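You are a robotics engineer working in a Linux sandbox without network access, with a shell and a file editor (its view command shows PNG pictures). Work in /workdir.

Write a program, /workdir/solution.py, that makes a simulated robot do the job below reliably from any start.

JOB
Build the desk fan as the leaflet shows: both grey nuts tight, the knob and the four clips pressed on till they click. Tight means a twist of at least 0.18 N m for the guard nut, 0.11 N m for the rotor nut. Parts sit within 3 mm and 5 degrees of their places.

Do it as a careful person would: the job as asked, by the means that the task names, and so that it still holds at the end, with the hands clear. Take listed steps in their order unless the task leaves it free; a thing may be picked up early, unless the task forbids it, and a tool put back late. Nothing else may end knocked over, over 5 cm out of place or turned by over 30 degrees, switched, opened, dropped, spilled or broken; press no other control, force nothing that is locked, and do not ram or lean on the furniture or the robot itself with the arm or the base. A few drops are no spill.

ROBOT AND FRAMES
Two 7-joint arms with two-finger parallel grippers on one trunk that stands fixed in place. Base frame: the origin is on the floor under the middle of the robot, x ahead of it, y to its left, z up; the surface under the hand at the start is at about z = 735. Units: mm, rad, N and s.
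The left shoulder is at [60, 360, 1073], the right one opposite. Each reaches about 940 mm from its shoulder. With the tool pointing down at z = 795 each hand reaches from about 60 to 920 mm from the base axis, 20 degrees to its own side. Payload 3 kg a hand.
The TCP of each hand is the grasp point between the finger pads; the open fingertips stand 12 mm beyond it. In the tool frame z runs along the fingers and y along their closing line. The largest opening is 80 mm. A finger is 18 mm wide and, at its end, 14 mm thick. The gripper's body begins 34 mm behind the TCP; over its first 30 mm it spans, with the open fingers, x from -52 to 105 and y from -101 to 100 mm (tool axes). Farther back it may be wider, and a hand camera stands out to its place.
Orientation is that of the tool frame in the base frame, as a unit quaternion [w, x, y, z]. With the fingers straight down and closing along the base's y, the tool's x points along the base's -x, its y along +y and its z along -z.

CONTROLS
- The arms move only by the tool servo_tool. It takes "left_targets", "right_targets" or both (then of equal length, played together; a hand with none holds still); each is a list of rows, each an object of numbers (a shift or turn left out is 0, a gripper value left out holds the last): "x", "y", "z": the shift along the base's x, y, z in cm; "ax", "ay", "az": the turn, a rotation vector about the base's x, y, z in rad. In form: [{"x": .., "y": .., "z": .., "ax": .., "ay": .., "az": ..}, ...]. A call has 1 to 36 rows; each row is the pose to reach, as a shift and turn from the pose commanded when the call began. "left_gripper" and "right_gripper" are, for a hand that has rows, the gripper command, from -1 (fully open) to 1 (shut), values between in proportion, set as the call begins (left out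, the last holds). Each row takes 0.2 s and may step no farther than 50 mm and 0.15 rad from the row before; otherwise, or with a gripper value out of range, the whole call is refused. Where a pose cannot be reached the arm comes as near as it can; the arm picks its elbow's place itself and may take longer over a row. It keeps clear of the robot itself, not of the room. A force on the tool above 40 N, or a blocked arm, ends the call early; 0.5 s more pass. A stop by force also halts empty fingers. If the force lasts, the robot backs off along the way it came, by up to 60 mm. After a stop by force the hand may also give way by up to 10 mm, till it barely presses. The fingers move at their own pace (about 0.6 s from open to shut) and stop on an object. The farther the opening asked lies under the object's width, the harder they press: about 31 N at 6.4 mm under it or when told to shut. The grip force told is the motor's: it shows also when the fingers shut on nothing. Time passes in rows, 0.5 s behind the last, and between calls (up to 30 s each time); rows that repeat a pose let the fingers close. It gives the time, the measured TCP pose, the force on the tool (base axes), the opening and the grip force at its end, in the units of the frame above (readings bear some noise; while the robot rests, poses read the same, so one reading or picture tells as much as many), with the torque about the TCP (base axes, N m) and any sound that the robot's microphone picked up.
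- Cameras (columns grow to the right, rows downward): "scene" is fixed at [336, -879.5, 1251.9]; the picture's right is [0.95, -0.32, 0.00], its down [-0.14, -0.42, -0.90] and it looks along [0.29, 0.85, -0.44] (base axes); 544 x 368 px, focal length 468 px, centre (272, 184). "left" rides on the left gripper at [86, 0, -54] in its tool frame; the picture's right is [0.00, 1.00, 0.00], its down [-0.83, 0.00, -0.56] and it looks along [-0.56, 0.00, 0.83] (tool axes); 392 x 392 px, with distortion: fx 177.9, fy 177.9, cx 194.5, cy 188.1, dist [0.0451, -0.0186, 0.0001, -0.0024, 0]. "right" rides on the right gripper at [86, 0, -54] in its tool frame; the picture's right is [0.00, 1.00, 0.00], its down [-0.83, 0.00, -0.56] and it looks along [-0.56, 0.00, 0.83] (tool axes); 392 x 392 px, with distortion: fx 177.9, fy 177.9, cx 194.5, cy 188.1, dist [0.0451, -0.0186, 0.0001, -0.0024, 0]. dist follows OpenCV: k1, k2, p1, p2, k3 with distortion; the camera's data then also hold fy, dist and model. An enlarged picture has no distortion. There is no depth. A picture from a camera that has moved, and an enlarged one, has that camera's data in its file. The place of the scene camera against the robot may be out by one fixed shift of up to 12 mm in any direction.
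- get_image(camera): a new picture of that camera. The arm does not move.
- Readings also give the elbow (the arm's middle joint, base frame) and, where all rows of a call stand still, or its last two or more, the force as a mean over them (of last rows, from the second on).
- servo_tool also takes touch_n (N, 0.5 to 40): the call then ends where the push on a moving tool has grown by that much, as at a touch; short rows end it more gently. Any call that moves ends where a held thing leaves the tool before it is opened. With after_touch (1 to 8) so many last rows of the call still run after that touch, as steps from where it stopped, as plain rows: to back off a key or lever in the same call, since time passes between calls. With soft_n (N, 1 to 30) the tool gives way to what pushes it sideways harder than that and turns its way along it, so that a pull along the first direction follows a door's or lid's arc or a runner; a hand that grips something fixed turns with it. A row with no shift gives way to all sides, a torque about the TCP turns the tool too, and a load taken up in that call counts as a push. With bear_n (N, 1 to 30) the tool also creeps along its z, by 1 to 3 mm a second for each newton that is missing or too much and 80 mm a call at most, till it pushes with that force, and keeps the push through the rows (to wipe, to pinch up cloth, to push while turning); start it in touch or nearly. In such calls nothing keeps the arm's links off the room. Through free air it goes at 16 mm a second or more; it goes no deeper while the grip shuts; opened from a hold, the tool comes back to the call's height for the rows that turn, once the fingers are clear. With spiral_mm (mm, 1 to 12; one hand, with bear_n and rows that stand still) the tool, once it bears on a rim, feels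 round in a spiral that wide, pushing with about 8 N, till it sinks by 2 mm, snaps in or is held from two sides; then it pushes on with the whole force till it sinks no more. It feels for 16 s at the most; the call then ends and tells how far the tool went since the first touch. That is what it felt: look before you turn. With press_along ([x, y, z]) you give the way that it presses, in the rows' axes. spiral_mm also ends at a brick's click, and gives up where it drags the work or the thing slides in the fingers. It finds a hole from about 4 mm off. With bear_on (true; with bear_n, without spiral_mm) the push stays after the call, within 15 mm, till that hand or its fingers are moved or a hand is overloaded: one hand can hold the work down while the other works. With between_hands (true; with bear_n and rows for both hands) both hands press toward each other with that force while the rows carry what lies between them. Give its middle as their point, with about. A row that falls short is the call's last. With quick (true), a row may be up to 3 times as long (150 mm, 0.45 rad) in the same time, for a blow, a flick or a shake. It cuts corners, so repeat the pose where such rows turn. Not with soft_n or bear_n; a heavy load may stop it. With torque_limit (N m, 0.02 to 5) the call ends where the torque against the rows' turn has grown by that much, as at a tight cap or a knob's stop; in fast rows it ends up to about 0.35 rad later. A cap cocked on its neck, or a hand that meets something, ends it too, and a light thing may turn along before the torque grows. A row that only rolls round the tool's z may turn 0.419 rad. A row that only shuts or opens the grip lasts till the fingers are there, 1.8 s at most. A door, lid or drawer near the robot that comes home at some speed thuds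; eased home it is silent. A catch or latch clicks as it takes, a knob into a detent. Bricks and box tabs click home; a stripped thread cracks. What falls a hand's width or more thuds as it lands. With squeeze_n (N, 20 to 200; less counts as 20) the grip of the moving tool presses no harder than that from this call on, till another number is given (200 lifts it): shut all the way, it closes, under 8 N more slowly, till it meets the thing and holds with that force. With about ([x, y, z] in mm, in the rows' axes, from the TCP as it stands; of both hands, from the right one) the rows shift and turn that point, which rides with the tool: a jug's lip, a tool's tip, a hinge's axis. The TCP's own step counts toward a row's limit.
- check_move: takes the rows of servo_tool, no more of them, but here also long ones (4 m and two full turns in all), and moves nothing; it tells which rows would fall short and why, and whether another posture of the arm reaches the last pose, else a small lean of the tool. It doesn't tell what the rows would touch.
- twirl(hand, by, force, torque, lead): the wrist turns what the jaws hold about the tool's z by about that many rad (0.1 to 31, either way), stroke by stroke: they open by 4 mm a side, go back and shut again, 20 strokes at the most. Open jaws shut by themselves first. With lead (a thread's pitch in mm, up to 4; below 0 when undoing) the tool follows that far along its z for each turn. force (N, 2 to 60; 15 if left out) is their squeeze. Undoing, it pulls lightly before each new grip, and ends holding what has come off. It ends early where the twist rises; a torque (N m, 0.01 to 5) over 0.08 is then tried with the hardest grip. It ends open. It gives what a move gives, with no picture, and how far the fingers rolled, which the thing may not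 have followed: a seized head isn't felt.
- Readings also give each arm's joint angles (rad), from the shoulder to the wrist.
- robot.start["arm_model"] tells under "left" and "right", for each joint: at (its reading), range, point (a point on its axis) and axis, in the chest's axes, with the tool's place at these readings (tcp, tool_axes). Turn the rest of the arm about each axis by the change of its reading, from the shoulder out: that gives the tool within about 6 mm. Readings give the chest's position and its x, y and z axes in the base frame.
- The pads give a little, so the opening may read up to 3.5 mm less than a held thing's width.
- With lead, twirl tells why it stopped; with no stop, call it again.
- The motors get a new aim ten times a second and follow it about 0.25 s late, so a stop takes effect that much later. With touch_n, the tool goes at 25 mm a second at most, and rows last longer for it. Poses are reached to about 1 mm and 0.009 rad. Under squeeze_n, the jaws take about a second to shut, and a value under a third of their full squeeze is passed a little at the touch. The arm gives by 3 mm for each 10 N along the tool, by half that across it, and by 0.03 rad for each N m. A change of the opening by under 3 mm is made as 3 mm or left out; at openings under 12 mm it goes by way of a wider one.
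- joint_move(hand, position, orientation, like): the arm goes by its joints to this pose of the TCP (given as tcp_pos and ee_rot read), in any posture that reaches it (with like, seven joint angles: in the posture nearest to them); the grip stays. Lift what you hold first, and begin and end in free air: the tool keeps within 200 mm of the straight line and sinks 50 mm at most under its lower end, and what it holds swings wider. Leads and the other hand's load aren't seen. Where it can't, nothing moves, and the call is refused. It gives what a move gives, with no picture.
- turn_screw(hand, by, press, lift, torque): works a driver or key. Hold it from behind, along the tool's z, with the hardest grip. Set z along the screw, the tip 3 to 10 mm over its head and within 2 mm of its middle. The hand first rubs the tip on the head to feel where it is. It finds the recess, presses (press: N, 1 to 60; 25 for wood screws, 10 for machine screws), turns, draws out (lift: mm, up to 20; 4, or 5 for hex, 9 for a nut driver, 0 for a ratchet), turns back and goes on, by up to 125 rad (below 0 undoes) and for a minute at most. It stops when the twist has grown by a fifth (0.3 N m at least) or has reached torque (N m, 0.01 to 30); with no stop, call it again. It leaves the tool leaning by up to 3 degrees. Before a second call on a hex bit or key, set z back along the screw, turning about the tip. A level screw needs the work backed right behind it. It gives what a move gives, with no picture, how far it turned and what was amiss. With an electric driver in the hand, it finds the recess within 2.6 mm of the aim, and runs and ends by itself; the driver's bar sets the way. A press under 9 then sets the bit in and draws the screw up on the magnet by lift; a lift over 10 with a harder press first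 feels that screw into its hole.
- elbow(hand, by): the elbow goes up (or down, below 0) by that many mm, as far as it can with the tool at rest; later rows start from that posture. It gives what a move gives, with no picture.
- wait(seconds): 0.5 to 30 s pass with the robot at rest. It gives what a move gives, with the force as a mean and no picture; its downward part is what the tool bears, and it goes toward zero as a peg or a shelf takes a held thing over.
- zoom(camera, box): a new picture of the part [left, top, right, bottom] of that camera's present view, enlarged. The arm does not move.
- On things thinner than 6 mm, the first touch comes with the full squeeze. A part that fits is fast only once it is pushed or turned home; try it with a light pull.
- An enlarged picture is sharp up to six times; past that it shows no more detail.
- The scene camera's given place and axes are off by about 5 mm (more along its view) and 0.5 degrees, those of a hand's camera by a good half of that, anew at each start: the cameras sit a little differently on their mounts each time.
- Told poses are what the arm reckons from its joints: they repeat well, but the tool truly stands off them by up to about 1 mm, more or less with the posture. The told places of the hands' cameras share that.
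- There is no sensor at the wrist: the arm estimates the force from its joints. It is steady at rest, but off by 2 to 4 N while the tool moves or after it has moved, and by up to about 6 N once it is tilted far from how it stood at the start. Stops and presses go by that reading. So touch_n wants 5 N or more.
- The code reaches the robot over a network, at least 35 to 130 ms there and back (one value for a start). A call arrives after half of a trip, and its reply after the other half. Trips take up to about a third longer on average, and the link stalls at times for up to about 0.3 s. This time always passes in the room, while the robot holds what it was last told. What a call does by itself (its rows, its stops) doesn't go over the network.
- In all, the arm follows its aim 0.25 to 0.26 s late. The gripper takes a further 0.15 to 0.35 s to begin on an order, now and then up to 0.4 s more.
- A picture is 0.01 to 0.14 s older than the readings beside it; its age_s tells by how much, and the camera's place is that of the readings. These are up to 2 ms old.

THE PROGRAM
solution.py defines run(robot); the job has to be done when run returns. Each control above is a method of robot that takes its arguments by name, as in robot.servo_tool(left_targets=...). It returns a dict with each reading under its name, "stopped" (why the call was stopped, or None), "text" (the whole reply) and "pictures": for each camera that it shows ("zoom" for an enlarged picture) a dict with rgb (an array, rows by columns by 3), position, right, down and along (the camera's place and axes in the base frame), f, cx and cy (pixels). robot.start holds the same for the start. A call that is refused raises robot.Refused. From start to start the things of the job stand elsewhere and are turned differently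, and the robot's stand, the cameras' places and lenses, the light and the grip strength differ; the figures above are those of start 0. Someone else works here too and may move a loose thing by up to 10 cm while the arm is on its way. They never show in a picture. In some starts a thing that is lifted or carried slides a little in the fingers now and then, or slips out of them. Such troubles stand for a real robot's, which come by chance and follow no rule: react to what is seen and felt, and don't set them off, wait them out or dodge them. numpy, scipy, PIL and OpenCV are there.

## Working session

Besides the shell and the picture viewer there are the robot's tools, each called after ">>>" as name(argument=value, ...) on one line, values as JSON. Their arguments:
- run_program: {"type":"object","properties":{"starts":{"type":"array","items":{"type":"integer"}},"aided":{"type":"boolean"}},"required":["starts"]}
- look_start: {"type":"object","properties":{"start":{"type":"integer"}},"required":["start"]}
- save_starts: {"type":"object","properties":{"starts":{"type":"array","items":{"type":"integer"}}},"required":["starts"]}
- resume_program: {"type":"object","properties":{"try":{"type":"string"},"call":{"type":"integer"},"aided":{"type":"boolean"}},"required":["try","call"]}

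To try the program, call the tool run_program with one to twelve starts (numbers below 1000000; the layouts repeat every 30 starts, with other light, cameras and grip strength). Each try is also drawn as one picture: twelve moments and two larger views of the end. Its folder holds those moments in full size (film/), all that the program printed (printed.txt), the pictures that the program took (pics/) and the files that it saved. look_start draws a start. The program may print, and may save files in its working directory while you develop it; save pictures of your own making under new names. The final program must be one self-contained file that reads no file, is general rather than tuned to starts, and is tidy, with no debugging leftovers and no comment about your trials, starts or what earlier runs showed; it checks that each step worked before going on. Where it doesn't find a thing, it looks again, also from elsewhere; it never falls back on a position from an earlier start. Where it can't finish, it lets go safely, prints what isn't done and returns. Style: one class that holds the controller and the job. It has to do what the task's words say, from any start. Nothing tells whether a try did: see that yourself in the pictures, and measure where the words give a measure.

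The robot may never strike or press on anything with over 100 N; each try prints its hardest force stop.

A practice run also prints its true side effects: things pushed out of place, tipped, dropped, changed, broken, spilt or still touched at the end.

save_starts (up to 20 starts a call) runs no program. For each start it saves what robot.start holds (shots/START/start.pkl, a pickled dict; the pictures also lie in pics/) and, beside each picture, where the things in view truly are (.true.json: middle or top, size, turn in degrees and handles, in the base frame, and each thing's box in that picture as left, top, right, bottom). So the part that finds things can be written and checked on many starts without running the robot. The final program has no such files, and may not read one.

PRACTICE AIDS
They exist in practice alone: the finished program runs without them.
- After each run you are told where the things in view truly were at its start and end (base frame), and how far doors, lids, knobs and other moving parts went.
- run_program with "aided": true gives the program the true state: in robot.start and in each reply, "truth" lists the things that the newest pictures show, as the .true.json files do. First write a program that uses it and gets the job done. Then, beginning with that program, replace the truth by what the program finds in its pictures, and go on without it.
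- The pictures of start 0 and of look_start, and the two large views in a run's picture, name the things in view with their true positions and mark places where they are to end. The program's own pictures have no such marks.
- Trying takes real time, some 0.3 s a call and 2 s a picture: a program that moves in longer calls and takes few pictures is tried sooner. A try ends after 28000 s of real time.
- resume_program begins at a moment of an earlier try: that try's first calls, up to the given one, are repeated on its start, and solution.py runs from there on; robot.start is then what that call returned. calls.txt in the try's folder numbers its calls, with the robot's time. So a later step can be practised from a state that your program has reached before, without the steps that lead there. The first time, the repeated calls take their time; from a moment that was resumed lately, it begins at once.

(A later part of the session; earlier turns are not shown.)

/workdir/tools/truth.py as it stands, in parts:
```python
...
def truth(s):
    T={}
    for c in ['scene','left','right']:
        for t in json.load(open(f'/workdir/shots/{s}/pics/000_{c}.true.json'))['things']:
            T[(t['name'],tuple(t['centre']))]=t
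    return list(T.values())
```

```bash
cd /workdir && cat src/core.py && ls -R src tools dev | head -60
```

```text
import math
from types import SimpleNamespace

import cv2
import numpy as np
from scipy.spatial.transform import Rotation

TABLE = 735.0
UP = np.array([0.0, 0.0, 1.0])
DOWN = np.diag([-1.0, 1.0, -1.0])
MOUNT_AT = np.array([86.0, 0.0, -54.0])
MOUNT_AXES = Rotation.from_euler("zy", [90.0, -34.22], degrees=True).as_matrix()

# Kinds of edge: weights on the change of log colour from the inside outwards.
ANY, LIGHT, DARK, ORANGE, ON_MAT = range(5)
EDGE_WEIGHTS = np.array([[0, 0, 0], [-.5, -.1, -.4], [.33, .33, .33], [-.7, .3, .4], [-1.5, 2, -.5]])


def turn(vector):
    return Rotation.from_rotvec(vector).as_matrix()


def turn_of(matrix):
    return Rotation.from_matrix(matrix).as_rotvec()


def spin(angle):
    return turn([0.0, 0.0, angle])


def heading(angle):
    return np.array([math.cos(angle), math.sin(angle), 0.0])


def pose(at, axes=None):
    return SimpleNamespace(at=np.array(at, float), axes=np.eye(3) if axes is None else axes)


def place(frame, points):
    """Points of a frame, in that frame's parent."""
    return frame.at + np.asarray(points, float) @ frame.axes.T


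def within(frame, points):
    """Points of a frame's parent, in that frame."""
    return (np.asarray(points, float) - frame.at) @ frame.axes


def chain(outer, inner):
    return pose(place(outer, inner.at), outer.axes @ inner.axes)


def inverse(frame):
    return pose(-frame.at @ frame.axes, frame.axes.T)


def make_view(picture, camera):
    """A picture with its camera's pose, and its smoothed log colours."""
    smooth = cv2.GaussianBlur(picture["rgb"].astype(np.float32), (0, 0), 0.9)
    return SimpleNamespace(at=camera.at, axes=camera.axes, f=picture["f"], rgb=picture["rgb"],
                           centre=np.array([picture["cx"], picture["cy"]]) - 0.5,
                           log=np.log(smooth + 12.0), hidden=None)


def project(view, points):
    local = within(view, points)
    return view.centre + view.f * local[..., :2] / np.maximum(local[..., 2:], 1.0)


def on_level(view, pixels, z):
    """Where the rays of these pixels meet the level z."""
    flat = (np.asarray(pixels, float) - view.centre) / view.f
    rays = np.concatenate([flat, np.ones_like(flat[..., :1])], -1) @ view.axes.T
    return view.at + rays * (z - view.at[2]) / np.minimum(rays[..., 2:], -0.05)


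def sample(image, pixels, border=cv2.BORDER_REPLICATE):
    grid = pixels.reshape(pixels.shape[0], -1, 2).astype(np.float32)
    values = cv2.remap(image, grid, None, cv2.INTER_LINEAR, borderMode=border)
    return values.reshape(pixels.shape[:-1] + image.shape[2:])


def in_sight(view, pixels, margin=3):
    rows, columns = view.rgb.shape[:2]
    seen = np.all((pixels > margin) & (pixels < np.array([columns, rows]) - 1 - margin), -1)
    if view.hidden is not None:
        spots = np.clip(pixels, 0, [columns - 1, rows - 1]).astype(int)
        seen &= view.hidden[spots[..., 1], spots[..., 0]] == 0
    return seen


# An edge is an array of rows: point (3), tangent (3), kind.  Seen from the camera,
# the thing lies to the left of the tangent.
def line(start, end, kind, count=12):
    start, end = np.array(start, float), np.array(end, float)
    points = start + np.linspace(0, 1, count)[:, None] * (end - start)
    tangent = (end - start) / np.linalg.norm(end - start)
    return np.column_stack([points, np.tile(tangent, (count, 1)), np.full(count, kind)])


def ring(radius, z, kind, count=48, centre=(0.0, 0.0), hole=False):
    a = np.linspace(0, 2 * math.pi, count, endpoint=False)
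    way = -1.0 if hole else 1.0
    return np.column_stack([centre[0] + radius * np.cos(a), centre[1] + radius * np.sin(a),
                            np.full(count, z), -way * np.sin(a), way * np.cos(a),
                            np.zeros(count), np.full(count, kind)])


def solid(profile, centre=(0.0, 0.0)):
    """Surface points of a round body, from its (radius, z) profile."""
    return np.vstack([ring(radius, z, ANY, 72, centre)[:, :3] for radius, z in profile])


def silhouette(view, frame, points, kind, count=64):
    """The outline of the convex body that these points of the frame span."""
    pixels = project(view, place(frame, points))
    order = cv2.convexHull(pixels.astype(np.float32), clockwise=True, returnPoints=False)[:, 0]
    order = np.append(order, order[0])
    run = np.append(0, np.cumsum(np.linalg.norm(np.diff(pixels[order], axis=0), axis=1)))
    stops = (np.arange(count) + 0.5) * run[-1] / count

    def along(where):
        return np.column_stack([np.interp(where % run[-1], run, points[order, k]) for k in range(3)])

    tangents = along(stops + run[-1] / 300) - along(stops - run[-1] / 300)
    tangents /= np.linalg.norm(tangents, axis=1, keepdims=True) + 1e-9
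    return np.column_stack([along(stops), tangents, np.full(count, kind)])


def edge_pixels(view, frame, edge):
    """Where an edge's points show, and its outward normals there."""
    pixels = project(view, place(frame, edge[:, :3]))
    step = project(view, place(frame, edge[:, :3] + 0.05 * edge[:, 3:6])) - pixels
    step /= np.linalg.norm(step, axis=1, keepdims=True) + 1e-9
    return pixels, np.column_stack([-step[:, 1], step[:, 0]])


def edge_strength(view, pixels, normals, kinds, reach):
    """The strength of each point's kind of edge, pixel by pixel along its normal."""
    across = np.arange(-reach - 2, reach + 3)[None, :, None, None] * normals[:, None, None]
    sideways = np.arange(-2, 3)[None, None, :, None] * (normals[:, ::-1] * [1, -1])[:, None, None]
    colours = sample(view.log, pixels[:, None, None] + across + sideways).mean(2)
    change = colours[:, 2:] - colours[:, :-2]
    signed = np.einsum("nsc,nc->ns", change, EDGE_WEIGHTS[kinds])
    return np.where((kinds == ANY)[:, None], np.linalg.norm(change, axis=2) / 1.7, signed)


def find_edges(view, pixels, normals, kinds, reach):
    """How far along its normal each point's edge lies, and whether there is one."""
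    strength = edge_strength(view, pixels, normals, kinds, reach)
    middle, before, after = strength[:, 1:-1], strength[:, :-2], strength[:, 2:]
    offsets = np.arange(-reach, reach + 1)
    peaks = np.where((middle >= before) & (middle > after), np.minimum(middle, 0.25 + 0.2 * middle), 0)
    best = np.argmax(peaks * (1 - 0.5 * (offsets / reach) ** 2), axis=1)
    rows = np.arange(len(best))
    a, b, c = before[rows, best], middle[rows, best], after[rows, best]
    found = peaks[rows, best] > 0.025
    return offsets[best] + np.where(found, 0.5 * (a - c) / np.minimum(a - 2 * b + c, -1e-6), 0), found


def nudged(frame, step):
    return pose(frame.at + step[:3], turn(step[3:]) @ frame.axes)


def fit_pose(views, outline, guess, freedom, reaches=(4.0, 2.5, 1.5, 1.0, 0.7, 0.7)):
    """Lay a model's edges on those of the pictures.

    outline(view, frame) gives the edges that the view should show, freedom how far the
    three shifts and three turns may stray from the guess, and reaches how far (mm) each
    round searches.  The result also holds its support: the share of the edges found.
    """
    freedom = np.array(freedom, float) + 1e-5
    total = np.zeros(6)
    frame, support = guess, 0.0
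    for reach_mm in reaches:
        slopes, misses, scales, hits = [], [], [], []
        for view in views:
            edge = outline(view, frame)
            pixels, normals = edge_pixels(view, frame, edge)
            seen = in_sight(view, pixels)
            if seen.sum() < 4:
                continue
            edge, pixels, normals = edge[seen], pixels[seen], normals[seen]
            per_mm = view.f / np.median(within(view, place(frame, edge[:, :3]))[:, 2])
            reach = max(3, int(round(reach_mm * per_mm)))
            miss, found = find_edges(view, pixels, normals, edge[:, 6].astype(int), reach)
            moved = [project(view, place(nudged(frame, 1e-3 * unit), edge[:, :3])) for unit in np.eye(6)]
            slopes.append(np.column_stack([np.sum((m - pixels) * normals, 1) * 1e3 for m in moved])[found])
            misses.append(miss[found])
            scales.append(np.tile([max(1.0, reach / 4), max(1.5, 0.4 * per_mm)], (found.sum(), 1)))
            hits.append(len(found))
        if not hits or sum(map(len, misses)) < 8:
            support = 0.0
            break
        slope, miss, scale = np.vstack(slopes), np.concatenate(misses), np.vstack(scales)
        step = np.zeros(6)
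        for widen in (4.0, 2.0, 1.4, 1.0, 1.0, 1.0):
            weight = 0.15 / (1 + ((miss - slope @ step) / (widen * scale[:, 0])) ** 2) ** 2
            step = np.linalg.solve(slope.T @ (slope * weight[:, None]) + np.diag(freedom ** -2),
                                   slope.T @ (weight * miss) - total * freedom ** -2)
        total += step
        frame = nudged(guess, total)
        support = np.sum(np.abs(miss - slope @ step) < scale[:, 1]) / sum(hits)
    return SimpleNamespace(at=frame.at, axes=frame.axes, support=float(support))


def shift_scores(view, frame, edge, shifts, slack):
    """How well an edge lies on the picture under each of these shifts, give or take slack mm."""
    points = place(frame, edge[:, :3])
    normals = edge_pixels(view, frame, edge)[1]
    gap = max(1.5, slack * view.f / np.median(within(view, points)[:, 2]))
    smooth = cv2.GaussianBlur(view.log, (0, 0), gap / 2)
    pixels = project(view, points[None] + shifts[:, None])
    change = sample(smooth, pixels + gap * normals) - sample(smooth, pixels - gap * normals)
    kinds = edge[:, 6].astype(int)
    strength = np.where(kinds == ANY, np.linalg.norm(change, axis=2) / 1.7,
                        np.einsum("snc,nc->sn", change, EDGE_WEIGHTS[kinds]))
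    return np.mean(np.tanh(strength / 0.3) * in_sight(view, pixels), axis=1)


def lattice(extents, step):
    """Shifts that fill a box of these half sizes."""
    ranges = [step * np.arange(-int(extent / step), int(extent / step) + 1) for extent in extents]
    return np.stack(np.meshgrid(*ranges, indexing="ij"), -1).reshape(-1, 3)


def search_pose(views, outline, guess, shifts, slack):
    """The guess, moved by the shift under which its edges fit best."""
    scores = sum(shift_scores(view, guess, outline(view, guess), shifts, slack) for view in views)
    return pose(guess.at + shifts[np.argmax(scores)], guess.axes)
dev:
base0.py
e1.py
e2.py
e3.py
finger.pkl
finger0.py
finger1.py
finger2.py
geo0.py
geo1.py
geo2.py
geo3.py

src:
core.py

tools:
dv.py
mont.py
showlog.py
truth.py
```

```bash
cd /workdir && cat dev/base0.py && cat tools/dv.py tools/showlog.py tools/mont.py tools/truth.py
```

```text
import math, time, pickle
import numpy as np, cv2
from scipy.spatial.transform import Rotation as Rot
DOWN=np.diag([-1.,1.,-1.])
def rz(a): return Rot.from_rotvec([0,0,a]).as_matrix()
def ry(a): return Rot.from_rotvec([0,a,0]).as_matrix()
def tool(yaw,lean=0): return rz(yaw)@ry(-lean)@DOWN
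class B:
    def __init__(s,robot):
        s.r=robot; s.st=dict(robot.start); s.log=[]; s.n=0
        s.cam={h:robot.start['pictures'][h] for h in ('left','right')} if 'left' in robot.start.get('pictures',{}) else {}
    def call(s,name,show=False,**k):
        t=time.time()
        r=getattr(s.r,name)(**k); s.n+=1
        s.st.update({a:b for a,b in r.items() if a not in('pictures',)})
        if show: print('#',s.n,name,round(time.time()-t,2),list(r.get('pictures',{})),'\n',r['text'])
        return r
    def pose(s,h):
        q=s.st[h+'_ee_rot']
        return np.array(s.st[h+'_tcp_pos'],float),Rot.from_quat([q[1],q[2],q[3],q[0]]).as_matrix()
    def rows(s,h,p,R,step=40,turn=.13):
        p0,R0=s.pose(h); d=np.array(p,float)-p0; w=Rot.from_matrix(R@R0.T).as_rotvec() if R is not None else np.zeros(3)
        n=max(1,math.ceil(np.linalg.norm(d)/step),math.ceil(np.linalg.norm(w)/turn))
        return [dict(zip(('x','y','z','ax','ay','az'),map(float,list(d*k/n/10)+list(w*k/n)))) for k in range(1,n+1)]
    def move(s,h,p,R=None,step=40,hold=0,show=False,grip=None,**k):
        rows=s.rows(h,p,R,step); rows+= [rows[-1]]*hold
        if grip is not None: k[h+'_gripper']=grip
        r=s.call('servo_tool',show=show,**{h+'_targets':rows[:36]},**k)
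        pp,RR=s.pose(h)
        print('move',s.n,h,np.round(p,1),'err',np.round(pp-p,2),None if R is None else np.round(Rot.from_matrix(RR@R.T).as_rotvec(),4),'F',s.st[h+'_force'],'M',s.st[h+'_moment'],'w',s.st[h+'_width'],s.st[h+'_grasp_force'],r['stopped'],'t',s.st['t'])
        return r
    def look(s,h,P,rad,tag=''):
        p,R=s.pose(h)
        C=p+R@[86,0,-54]; a=math.radians(34.2)
        A=R@np.array([[0,1,0],[-math.cos(a),0,-math.sin(a)],[-math.sin(a),0,math.cos(a)]]).T
        v=A.T@(np.array(P,float)-C); c=s.cam.get(h,dict(f=177.9,cx=194.5,cy=188.1,dist=[.045,-.0186,0,0,0]))
        x,y=v[:2]/v[2]; r2=x*x+y*y; k=1+c['dist'][0]*r2+c['dist'][1]*r2*r2
        u,w=c['cx']+c['f']*x*k,c['cy']+c['f']*y*k; hw=max(20,c['f']*rad/v[2]*math.sqrt(1+r2))
        box=[int(round(t)) for t in (max(0,u-hw),max(0,w-hw),min(392,u+hw),min(392,w+hw))]
        try: r=s.call('zoom',camera=h,box=box)
        except s.r.Refused as e:
            print('refused',box,e); return None
        z=r['pictures']['zoom']
        s.log.append(dict(tag=tag,hand=h,pic=z,p=p,R=R,box=box,q=s.st[h+'_joint angles'],w=s.st[h+'_width'],truth=r.get('truth')))
        print('look',s.n,tag,box,z['f'],z['cx'],z['cy'],z['age_s'])
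        return z
    def save(s): pickle.dump(s.log,open('log.pkl','wb'))
import sys,pickle
sys.path.insert(0,'/workdir/src');sys.path.insert(0,'/workdir/tools')
from core import *
def told(pic): return pose(pic['position'],np.array([pic['right'],pic['down'],pic['along']],float).T)
def ortho(M):
    u,_,v=np.linalg.svd(M);return u@v
def toolpose(l): return pose(l['p'],ortho(told(l['pic']).axes@MOUNT_AXES.T))
def draw(view,items,scale=2,text='',gamma=.7):
    im=cv2.resize(view.rgb,None,fx=scale,fy=scale,interpolation=cv2.INTER_CUBIC)
    im=(255*(im/255.)**gamma).astype(np.uint8)
    for frame,edge,*col in items:
        px,n=edge_pixels(view,frame,edge); ok=in_sight(view,px)
        for p,nn in zip(px[ok],n[ok]):
            q=(p+.5)*scale-.5
            cv2.circle(im,tuple(np.round(q*16).astype(int)),18,col[0] if col else (255,0,0),-1,cv2.LINE_AA,4)
    cv2.putText(im,text,(4,16),0,.55,(255,255,0),1,cv2.LINE_AA)
    return im
def sheet(ims,out,cols=4):
    h=max(i.shape[0] for i in ims);w=max(i.shape[1] for i in ims)
    M=np.zeros((h*((len(ims)+cols-1)//cols),w*cols,3),np.uint8)
    for k,i in enumerate(ims): M[k//cols*h:k//cols*h+i.shape[0],k%cols*w:k%cols*w+i.shape[1]]=i
    cv2.imwrite(out,M[...,::-1])
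import sys,pickle,argparse
from PIL import Image, ImageDraw
a=argparse.ArgumentParser();a.add_argument('log');a.add_argument('out');a.add_argument('-t',default='');a.add_argument('-i',default='');a.add_argument('-c',type=int,default=4);a.add_argument('-s',type=float,default=1)
a=a.parse_args()
L=pickle.load(open(a.log,'rb'))
idx=[i for i,l in enumerate(L) if any(l['tag'].startswith(t) for t in a.t.split(','))]
if a.i: idx=eval('list(%s)'%a.i)
ims=[Image.fromarray(L[i]['pic']['rgb']) for i in idx]
ims=[i.resize((int(i.width*a.s),int(i.height*a.s)),Image.LANCZOS) for i in ims]
w=max(i.width for i in ims);h=max(i.height for i in ims)
M=Image.new('RGB',(w*a.c,h*((len(ims)+a.c-1)//a.c)));d=ImageDraw.Draw(M)
for k,i in enumerate(ims):
    M.paste(i,((k%a.c)*w,(k//a.c)*h));d.text(((k%a.c)*w+3,(k//a.c)*h+3),f"{idx[k]} {L[idx[k]]['tag']}",fill=(255,255,0))
M.save(a.out)
import sys
from PIL import Image, ImageDraw
def mont(files,out,cols=3,scale=1.0,rot=0):
    ims=[Image.open(f).convert('RGB') for f in files]
    if rot: ims=[i.rotate(rot,expand=True) for i in ims]
    if scale!=1: ims=[i.resize((int(i.width*scale),int(i.height*scale)),Image.LANCZOS) for i in ims]
    w=max(i.width for i in ims);h=max(i.height for i in ims)
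    rows=(len(ims)+cols-1)//cols
    M=Image.new('RGB',(w*cols,h*rows))
    d=ImageDraw.Draw(M)
    for k,i in enumerate(ims):
        M.paste(i,((k%cols)*w,(k//cols)*h))
        d.text(((k%cols)*w+3,(k//cols)*h+3),files[k].split('/')[-1][:-4],fill=(255,255,0))
    M.save(out)
if __name__=='__main__':
    import argparse
    a=argparse.ArgumentParser();a.add_argument('out');a.add_argument('files',nargs='+');a.add_argument('-c',type=int,default=3);a.add_argument('-s',type=float,default=1);a.add_argument('-r',type=int,default=0)
    a=a.parse_args();mont(a.files,a.out,a.c,a.s,a.r)
import json,glob
def truth(s):
    T={}
    for c in ['scene','left','right']:
        for t in json.load(open(f'/workdir/shots/{s}/pics/000_{c}.true.json'))['things']:
            T[(t['name'],tuple(t['centre']))]=t
    return list(T.values())
```

View /workdir/start0/pics/000_scene.png

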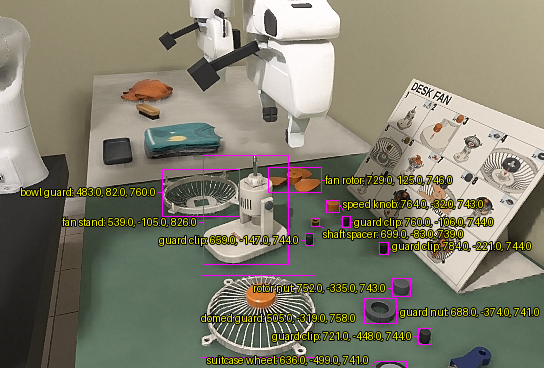

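```bash
cd /workdir && cat dev/geo2.py dev/geo3.py dev/finger2.py; cat dev/e3.py
```

```text
import sys;sys.path.insert(0,'/workdir/dev')
from geo1 import *
def sq(h,z,kind,n=8,hole=False,inset=2):
    e=line([h,-h+inset,z],[h,h-inset,z],kind,n) if not hole else line([h,h-inset,z],[h,-h+inset,z],kind,n)
    return np.vstack([mv(e,spin(k*math.pi/2)) for k in range(4)])
def basepts(p):
    out=[]
    for ins,z in ((0,2),(0,p.zb-p.bv),(p.bv*.3,p.zb-p.bv*.3),(p.bv,p.zb)):
        for k,(cx,cy) in enumerate(((p.x1-p.rc,p.w-p.rc),(p.x0+p.rc,p.w-p.rc),(p.x0+p.rc,p.rc-p.w),(p.x1-p.rc,p.rc-p.w))):
            for a in np.linspace(0,math.pi/2,5): out.append([cx+(p.rc-ins)*math.cos(a+k*math.pi/2),cy+(p.rc-ins)*math.sin(a+k*math.pi/2),z])
    return np.array(out)
def stand(p,v):
    fr=pose([p.x,p.y,735],spin(math.radians(p.a)));E=[]
    if v.tag=='pin':
        s=silhouette(v,fr,solid([(p.rp,p.zp-10),(p.rp,p.zp-p.cp),(p.rp2,p.zp)],(p.xp,0)),ANY);s[s[:,2]<p.zp-9.9,:3]=[0,0,1e4]
        E=[s,ring(p.rp2,p.zp,ANY,24,(p.xp,0))]
    elif v.tag=='base':
        E=[silhouette(v,fr,basepts(p),LIGHT,120)]
    else:
        s=silhouette(v,fr,solid([(p.rs,150),(p.rs,p.zs-p.cs),(p.rs2,p.zs)]),ANY);s[s[:,2]<150.1,:3]=[0,0,1e4]
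        h=silhouette(v,fr,solid([(p.rh,p.zh-30),(p.rh,p.zh-3),(p.rh-.9,p.zh-.9),(p.rh-3,p.zh)]),LIGHT);h[h[:,2]<p.zh-29,:3]=[0,0,1e4]
        E=[s,ring(p.rs2,p.zs,ANY,24),h,sq(p.hb,p.zq,ANY),ring(p.rk,p.zk,ANY)]
    return fr,np.vstack(E)
if __name__=='__main__':
    vs=[v for v in V4 if v.tag in('head_top','head_side','head_nadir','pin','base')]
    p,U=fit_shape(vs,stand,dict(x=562.8,y=-97.5,a=197,rp=3,zp=31,cp=1.5,rp2=2,xp=78,zb=18,bv=4,x1=105,x0=-55,w=60,rc=35,rs=4,zs=182,cs=1.5,rs2=3,rh=33,zh=125,hb=16,zq=128,rk=13,zk=142),camfree=[1,1,1e-4,2,2,2])
    show(p,[U[i] for i in (0,1,2,3,4,9,12,15,16,17,18,19)],stand,'/workdir/v/a.png')
import sys;sys.path.insert(0,'/workdir/dev')
from geo2 import *
def bowl(p,v):
    fr=pose([p.x,p.y,735],spin(math.radians(p.a)));E=[]
    if v.tag=='bowlhole':
        E=[ring(p.rp,p.zp,LIGHT),sq(p.hh,p.zp,ANY,hole=True)]
    elif v.tag=='bowl':
        E=[silhouette(v,fr,solid([(p.ro,p.z0),(p.ro,p.z1)]),LIGHT,100),ring(p.ri,p.z1,ANY,100)]
    else:
        for k in range(4):
            R=spin(math.pi/4+k*math.pi/2)
            s=silhouette(v,fr,solid([(p.rg,p.zg-10),(p.rg,p.zg-p.cg),(p.rg2,p.zg)],(p.R,0))@R.T,ANY,24);s[s[:,2]<p.zg-9.9,:3]=[0,0,1e4]
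            box=np.array([[x,y,z] for x in(80,p.tx) for y in(-p.tw,p.tw) for z in(p.t0,p.t1)])
            t=silhouette(v,fr,box@R.T,LIGHT,40);t[np.hypot(t[:,0],t[:,1])<89,:3]=[0,0,1e4]
            E+=[s,t]
    return fr,np.vstack(E)
vs=[v for v in V5 if v.tag in('bowl','bowlhole','peg')][:30]
p,U=fit_shape(vs,bowl,dict(x=483,y=82,a=89,rp=35,zp=4,hh=16.6,ro=86,ri=82,z0=24,z1=36,rg=3,zg=50,cg=3,rg2=2,R=99,tx=107,tw=7.5,t0=31,t1=35),reaches=(3,2,1.2,.8,.6,.6),camfree=[1,1,1e-4,2,2,2])
show(p,[U[i] for i in (0,1,4,6,12,13,14,15,16,18,19,20)],bowl,'/workdir/v/a.png')
ims=[]
def cyl(p,v):
    fr=pose([p.x,p.y,735]);E=[silhouette(v,fr,solid([(p.r0,0),(p.r,p.h-p.c),(p.rt,p.h)]),ANY),ring(p.rt,p.h,ANY)]
    if hasattr(p,'ri'): E.append(ring(p.ri,p.h-p.ci,ANY))
    return fr,np.vstack(E)
for tag,P in (('gnut',dict(x=688,y=-374,r0=25,r=25,h=11,c=.5,rt=24.5,ri=14,ci=1)),('rnut',dict(x=752,y=-335,r0=14,r=14,h=17,c=1,rt=13,)),('clip',dict(x=721,y=-448,r0=8,r=8,h=18,c=1,rt=7.5)),('spacer',dict(x=699,y=-83,r0=9,r=9,h=9,c=.5,rt=8.5,ri=4.4,ci=1)),('knob',dict(x=764,y=-32,r0=14,r=14,h=16,c=1,rt=13.3)),('rotorhub',dict(x=730.6,y=128.3,r0=20,r=20,h=22,c=1,rt=19,ri=4.4,ci=1))):
    print(tag);p,U=fit_shape([v for v in V5 if v.tag==tag],cyl,P,reaches=(1.5,1,.6,.4,.4),pervw=.15)
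    ims+=[draw(u,[cyl(p,u)],1,u.tag) for u in U[:2]]
sheet(ims,'/workdir/v/b.png')
import sys;sys.path.insert(0,'/workdir/tools')
from dv import *
import glob,time
np.set_printoptions(suppress=True,precision=2,linewidth=150)
print(MOUNT_AXES)
SEG,X=pickle.load(open('/workdir/dev/finger.pkl','rb'))
SEG=SEG+[.45,0,-.55]
print(SEG.reshape(2,-1,6).round(2).tolist())
kinds=[DARK,DARK,DARK,DARK,ANY,ANY]
def edge(side,w): return np.vstack([line(a+[0,(1-2*side)*w/2,0],b+[0,(1-2*side)*w/2,0],k,14) for (a,b),k in zip(SEG[side],kinds)])
D=[]
for f in sorted(glob.glob('/workdir/runs/006_start*/log.pkl')):
    L=pickle.load(open(f,'rb'))
    for h in ('left','right'):
        V=[]
        for k,l in enumerate([l for l in L if l['tag']=='finger' and l['hand']==h]):
            v=make_view(l['pic'],pose(MOUNT_AT,MOUNT_AXES));v.side=k%2;v.w=l['w'];V.append(v)
        t0=time.time()
        g=search_pose(V[:2],lambda v,f:edge(v.side,v.w)[:56:2],pose([0,0,0]),lattice((8,8,14),1.0)@MOUNT_AXES.T,.8);t1=time.time()-t0
        C=[]
        for sel in (V,V[:2],V[:4],V[:2]+V[4:]):
            t=fit_pose(sel,lambda v,f:edge(v.side,v.w),g,[3,3,3,.004,.004,.004],(1.5,1,.7,.5,.5))
            c=chain(inverse(t),pose(MOUNT_AT,MOUNT_AXES));C.append(np.r_[c.at,turn_of(c.axes@MOUNT_AXES.T)*1000,t.support])
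        C=np.array(C);D.append(C[1:]-C[0]);print(f.split('/')[-2],h,C[0],C[1]-C[0],round(t1,2))
print(np.array(D).std(0))
def run(robot):
    b=B(robot)
    def box(h,bx,tag):
        z=b.call('zoom',camera=h,box=bx)['pictures']['zoom']; p,R=b.pose(h)
        b.log.append(dict(tag=tag,hand=h,pic=z,p=p,R=R,box=bx,q=b.st[h+'_joint angles'],w=b.st[h+'_width']))
    def fingers(h):
        p,R=b.pose(h); w=b.st[h+'_width']
        for s in (1,-1): b.look(h,p+R@[2,s*(w/2+7),-1],19,'finger')
    def both(pl,pr,**k):
        rl=b.rows('left',pl,tool(0));rr=b.rows('right',pr,tool(0)); n=max(len(rl),len(rr))+2
        b.call('servo_tool',left_targets=rl+[rl[-1]]*(n-len(rl)),right_targets=rr+[rr[-1]]*(n-len(rr)),**k)
    for h in ('left','right'): fingers(h)
    both([560,250,1060],[560,-220,1060])
    for h in ('left','right'):
        box(h,[0,0,392,392],'sv1')
        for bx in ([20,0,220,200],[172,0,372,200],[60,110,220,270],[172,110,332,270]): box(h,bx,'sv2')
    both([760,230,1030],[760,-200,1030],left_gripper=0,right_gripper=0)
    for h in ('left','right'):
        box(h,[0,0,392,392],'sv1')
        for bx in ([20,0,220,200],[172,0,372,200]): box(h,bx,'sv2')
        fingers(h)
    both([400,230,1000],[400,-200,1000],left_gripper=.8,right_gripper=.8)
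    for h in ('left','right'):
        box(h,[0,0,392,392],'sv1')
        fingers(h)
    b.save()
```

```bash
cd /workdir && python tools/showlog.py runs/006_start0/log.pkl v/sv.png -t sv -c 3 && python -c "
import sys;sys.path.insert(0,'tools')
from truth import truth
for t in truth(0): print(t)
"
```

```text
{'name': 'fan stand', 'centre': [539.0, -105.0, 826.0], 'size': [120.0, 160.0, 182.0], 'yaw': -73.0, 'tilt': 0, 'foot_top_z': [735.0, 917.0], 'box': [284, 79, 389, 182]}
{'name': 'bowl guard', 'centre': [483.0, 82.0, 760.0], 'size': [172.0, 172.0, 50.0], 'yaw': 89.0, 'tilt': 0, 'foot_top_z': [735.0, 785.0], 'box': [371, 68, 409, 144]}
{'name': 'shaft spacer', 'centre': [699.0, -83.0, 739.0], 'size': [18.0, 18.0, 9.0], 'yaw': -29.0, 'tilt': 0, 'foot_top_z': [735.0, 744.0], 'box': [295, 185, 304, 192]}
{'name': 'fan rotor', 'centre': [729.0, 125.0, 746.0], 'size': [134.0, 134.0, 22.0], 'yaw': -78.0, 'tilt': 0, 'foot_top_z': [735.0, 757.0], 'box': [346, 177, 401, 215]}
{'name': 'domed guard', 'centre': [505.0, -319.0, 758.0], 'size': [172.0, 172.0, 47.0], 'yaw': 63.0, 'tilt': 0, 'foot_top_z': [735.0, 782.0], 'box': [162, 43, 268, 157]}
{'name': 'speed knob', 'centre': [764.0, -32.0, 743.0], 'size': [28.0, 28.0, 16.0], 'yaw': 39.0, 'tilt': 0, 'foot_top_z': [735.0, 751.0], 'box': [304, 203, 318, 214]}
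{'name': 'guard nut', 'centre': [688.0, -374.0, 741.0], 'size': [50.0, 50.0, 11.0], 'yaw': 177.0, 'tilt': 0, 'foot_top_z': [735.0, 746.0], 'box': [178, 177, 197, 195]}
{'name': 'rotor nut', 'centre': [752.0, -335.0, 743.0], 'size': [28.0, 28.0, 17.0], 'yaw': 126.0, 'tilt': 0, 'foot_top_z': [735.0, 752.0], 'box': [197, 200, 207, 211]}
{'name': 'guard clip', 'centre': [784.0, -221.0, 744.0], 'size': [16.0, 16.0, 18.0], 'yaw': -161.0, 'tilt': 0, 'foot_top_z': [735.0, 753.0], 'box': [239, 211, 246, 218]}
{'name': 'guard clip', 'centre': [760.0, -106.0, 744.0], 'size': [16.0, 16.0, 18.0], 'yaw': -167.0, 'tilt': 0, 'foot_top_z': [735.0, 753.0], 'box': [280, 204, 289, 212]}
{'name': 'guard clip', 'centre': [659.0, -147.0, 744.0], 'size': [16.0, 16.0, 18.0], 'yaw': 16.0, 'tilt': 0, 'foot_top_z': [735.0, 753.0], 'box': [274, 172, 284, 181]}
{'name': 'guard clip', 'centre': [721.0, -448.0, 744.0], 'size': [16.0, 16.0, 18.0], 'yaw': -110.0, 'tilt': 0, 'foot_top_z': [735.0, 753.0], 'box': [156, 193, 163, 202]}
{'name': 'suitcase wheel', 'centre': [550.0, -499.0, 741.0], 'size': [52.0, 52.0, 12.0], 'yaw': -90.0, 'tilt': 0, 'foot_top_z': [735.0, 747.0], 'box': [114, 119, 141, 145]}
{'name': 'suitcase wheel', 'centre': [636.0, -499.0, 741.0], 'size': [52.0, 52.0, 12.0], 'yaw': -90.0, 'tilt': 0, 'foot_top_z': [735.0, 747.0], 'box': [124, 158, 147, 179]}
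{'name': 'suitcase wheel', 'centre': [550.0, -585.0, 741.0], 'size': [52.0, 52.0, 12.0], 'yaw': -90.0, 'tilt': 0, 'foot_top_z': [735.0, 747.0], 'box': [72, 118, 100, 145]}
{'name': 'suitcase wheel', 'centre': [636.0, -585.0, 741.0], 'size': [52.0, 52.0, 12.0], 'yaw': -90.0, 'tilt': 0, 'foot_top_z': [735.0, 747.0], 'box': [86, 157, 111, 179]}
```

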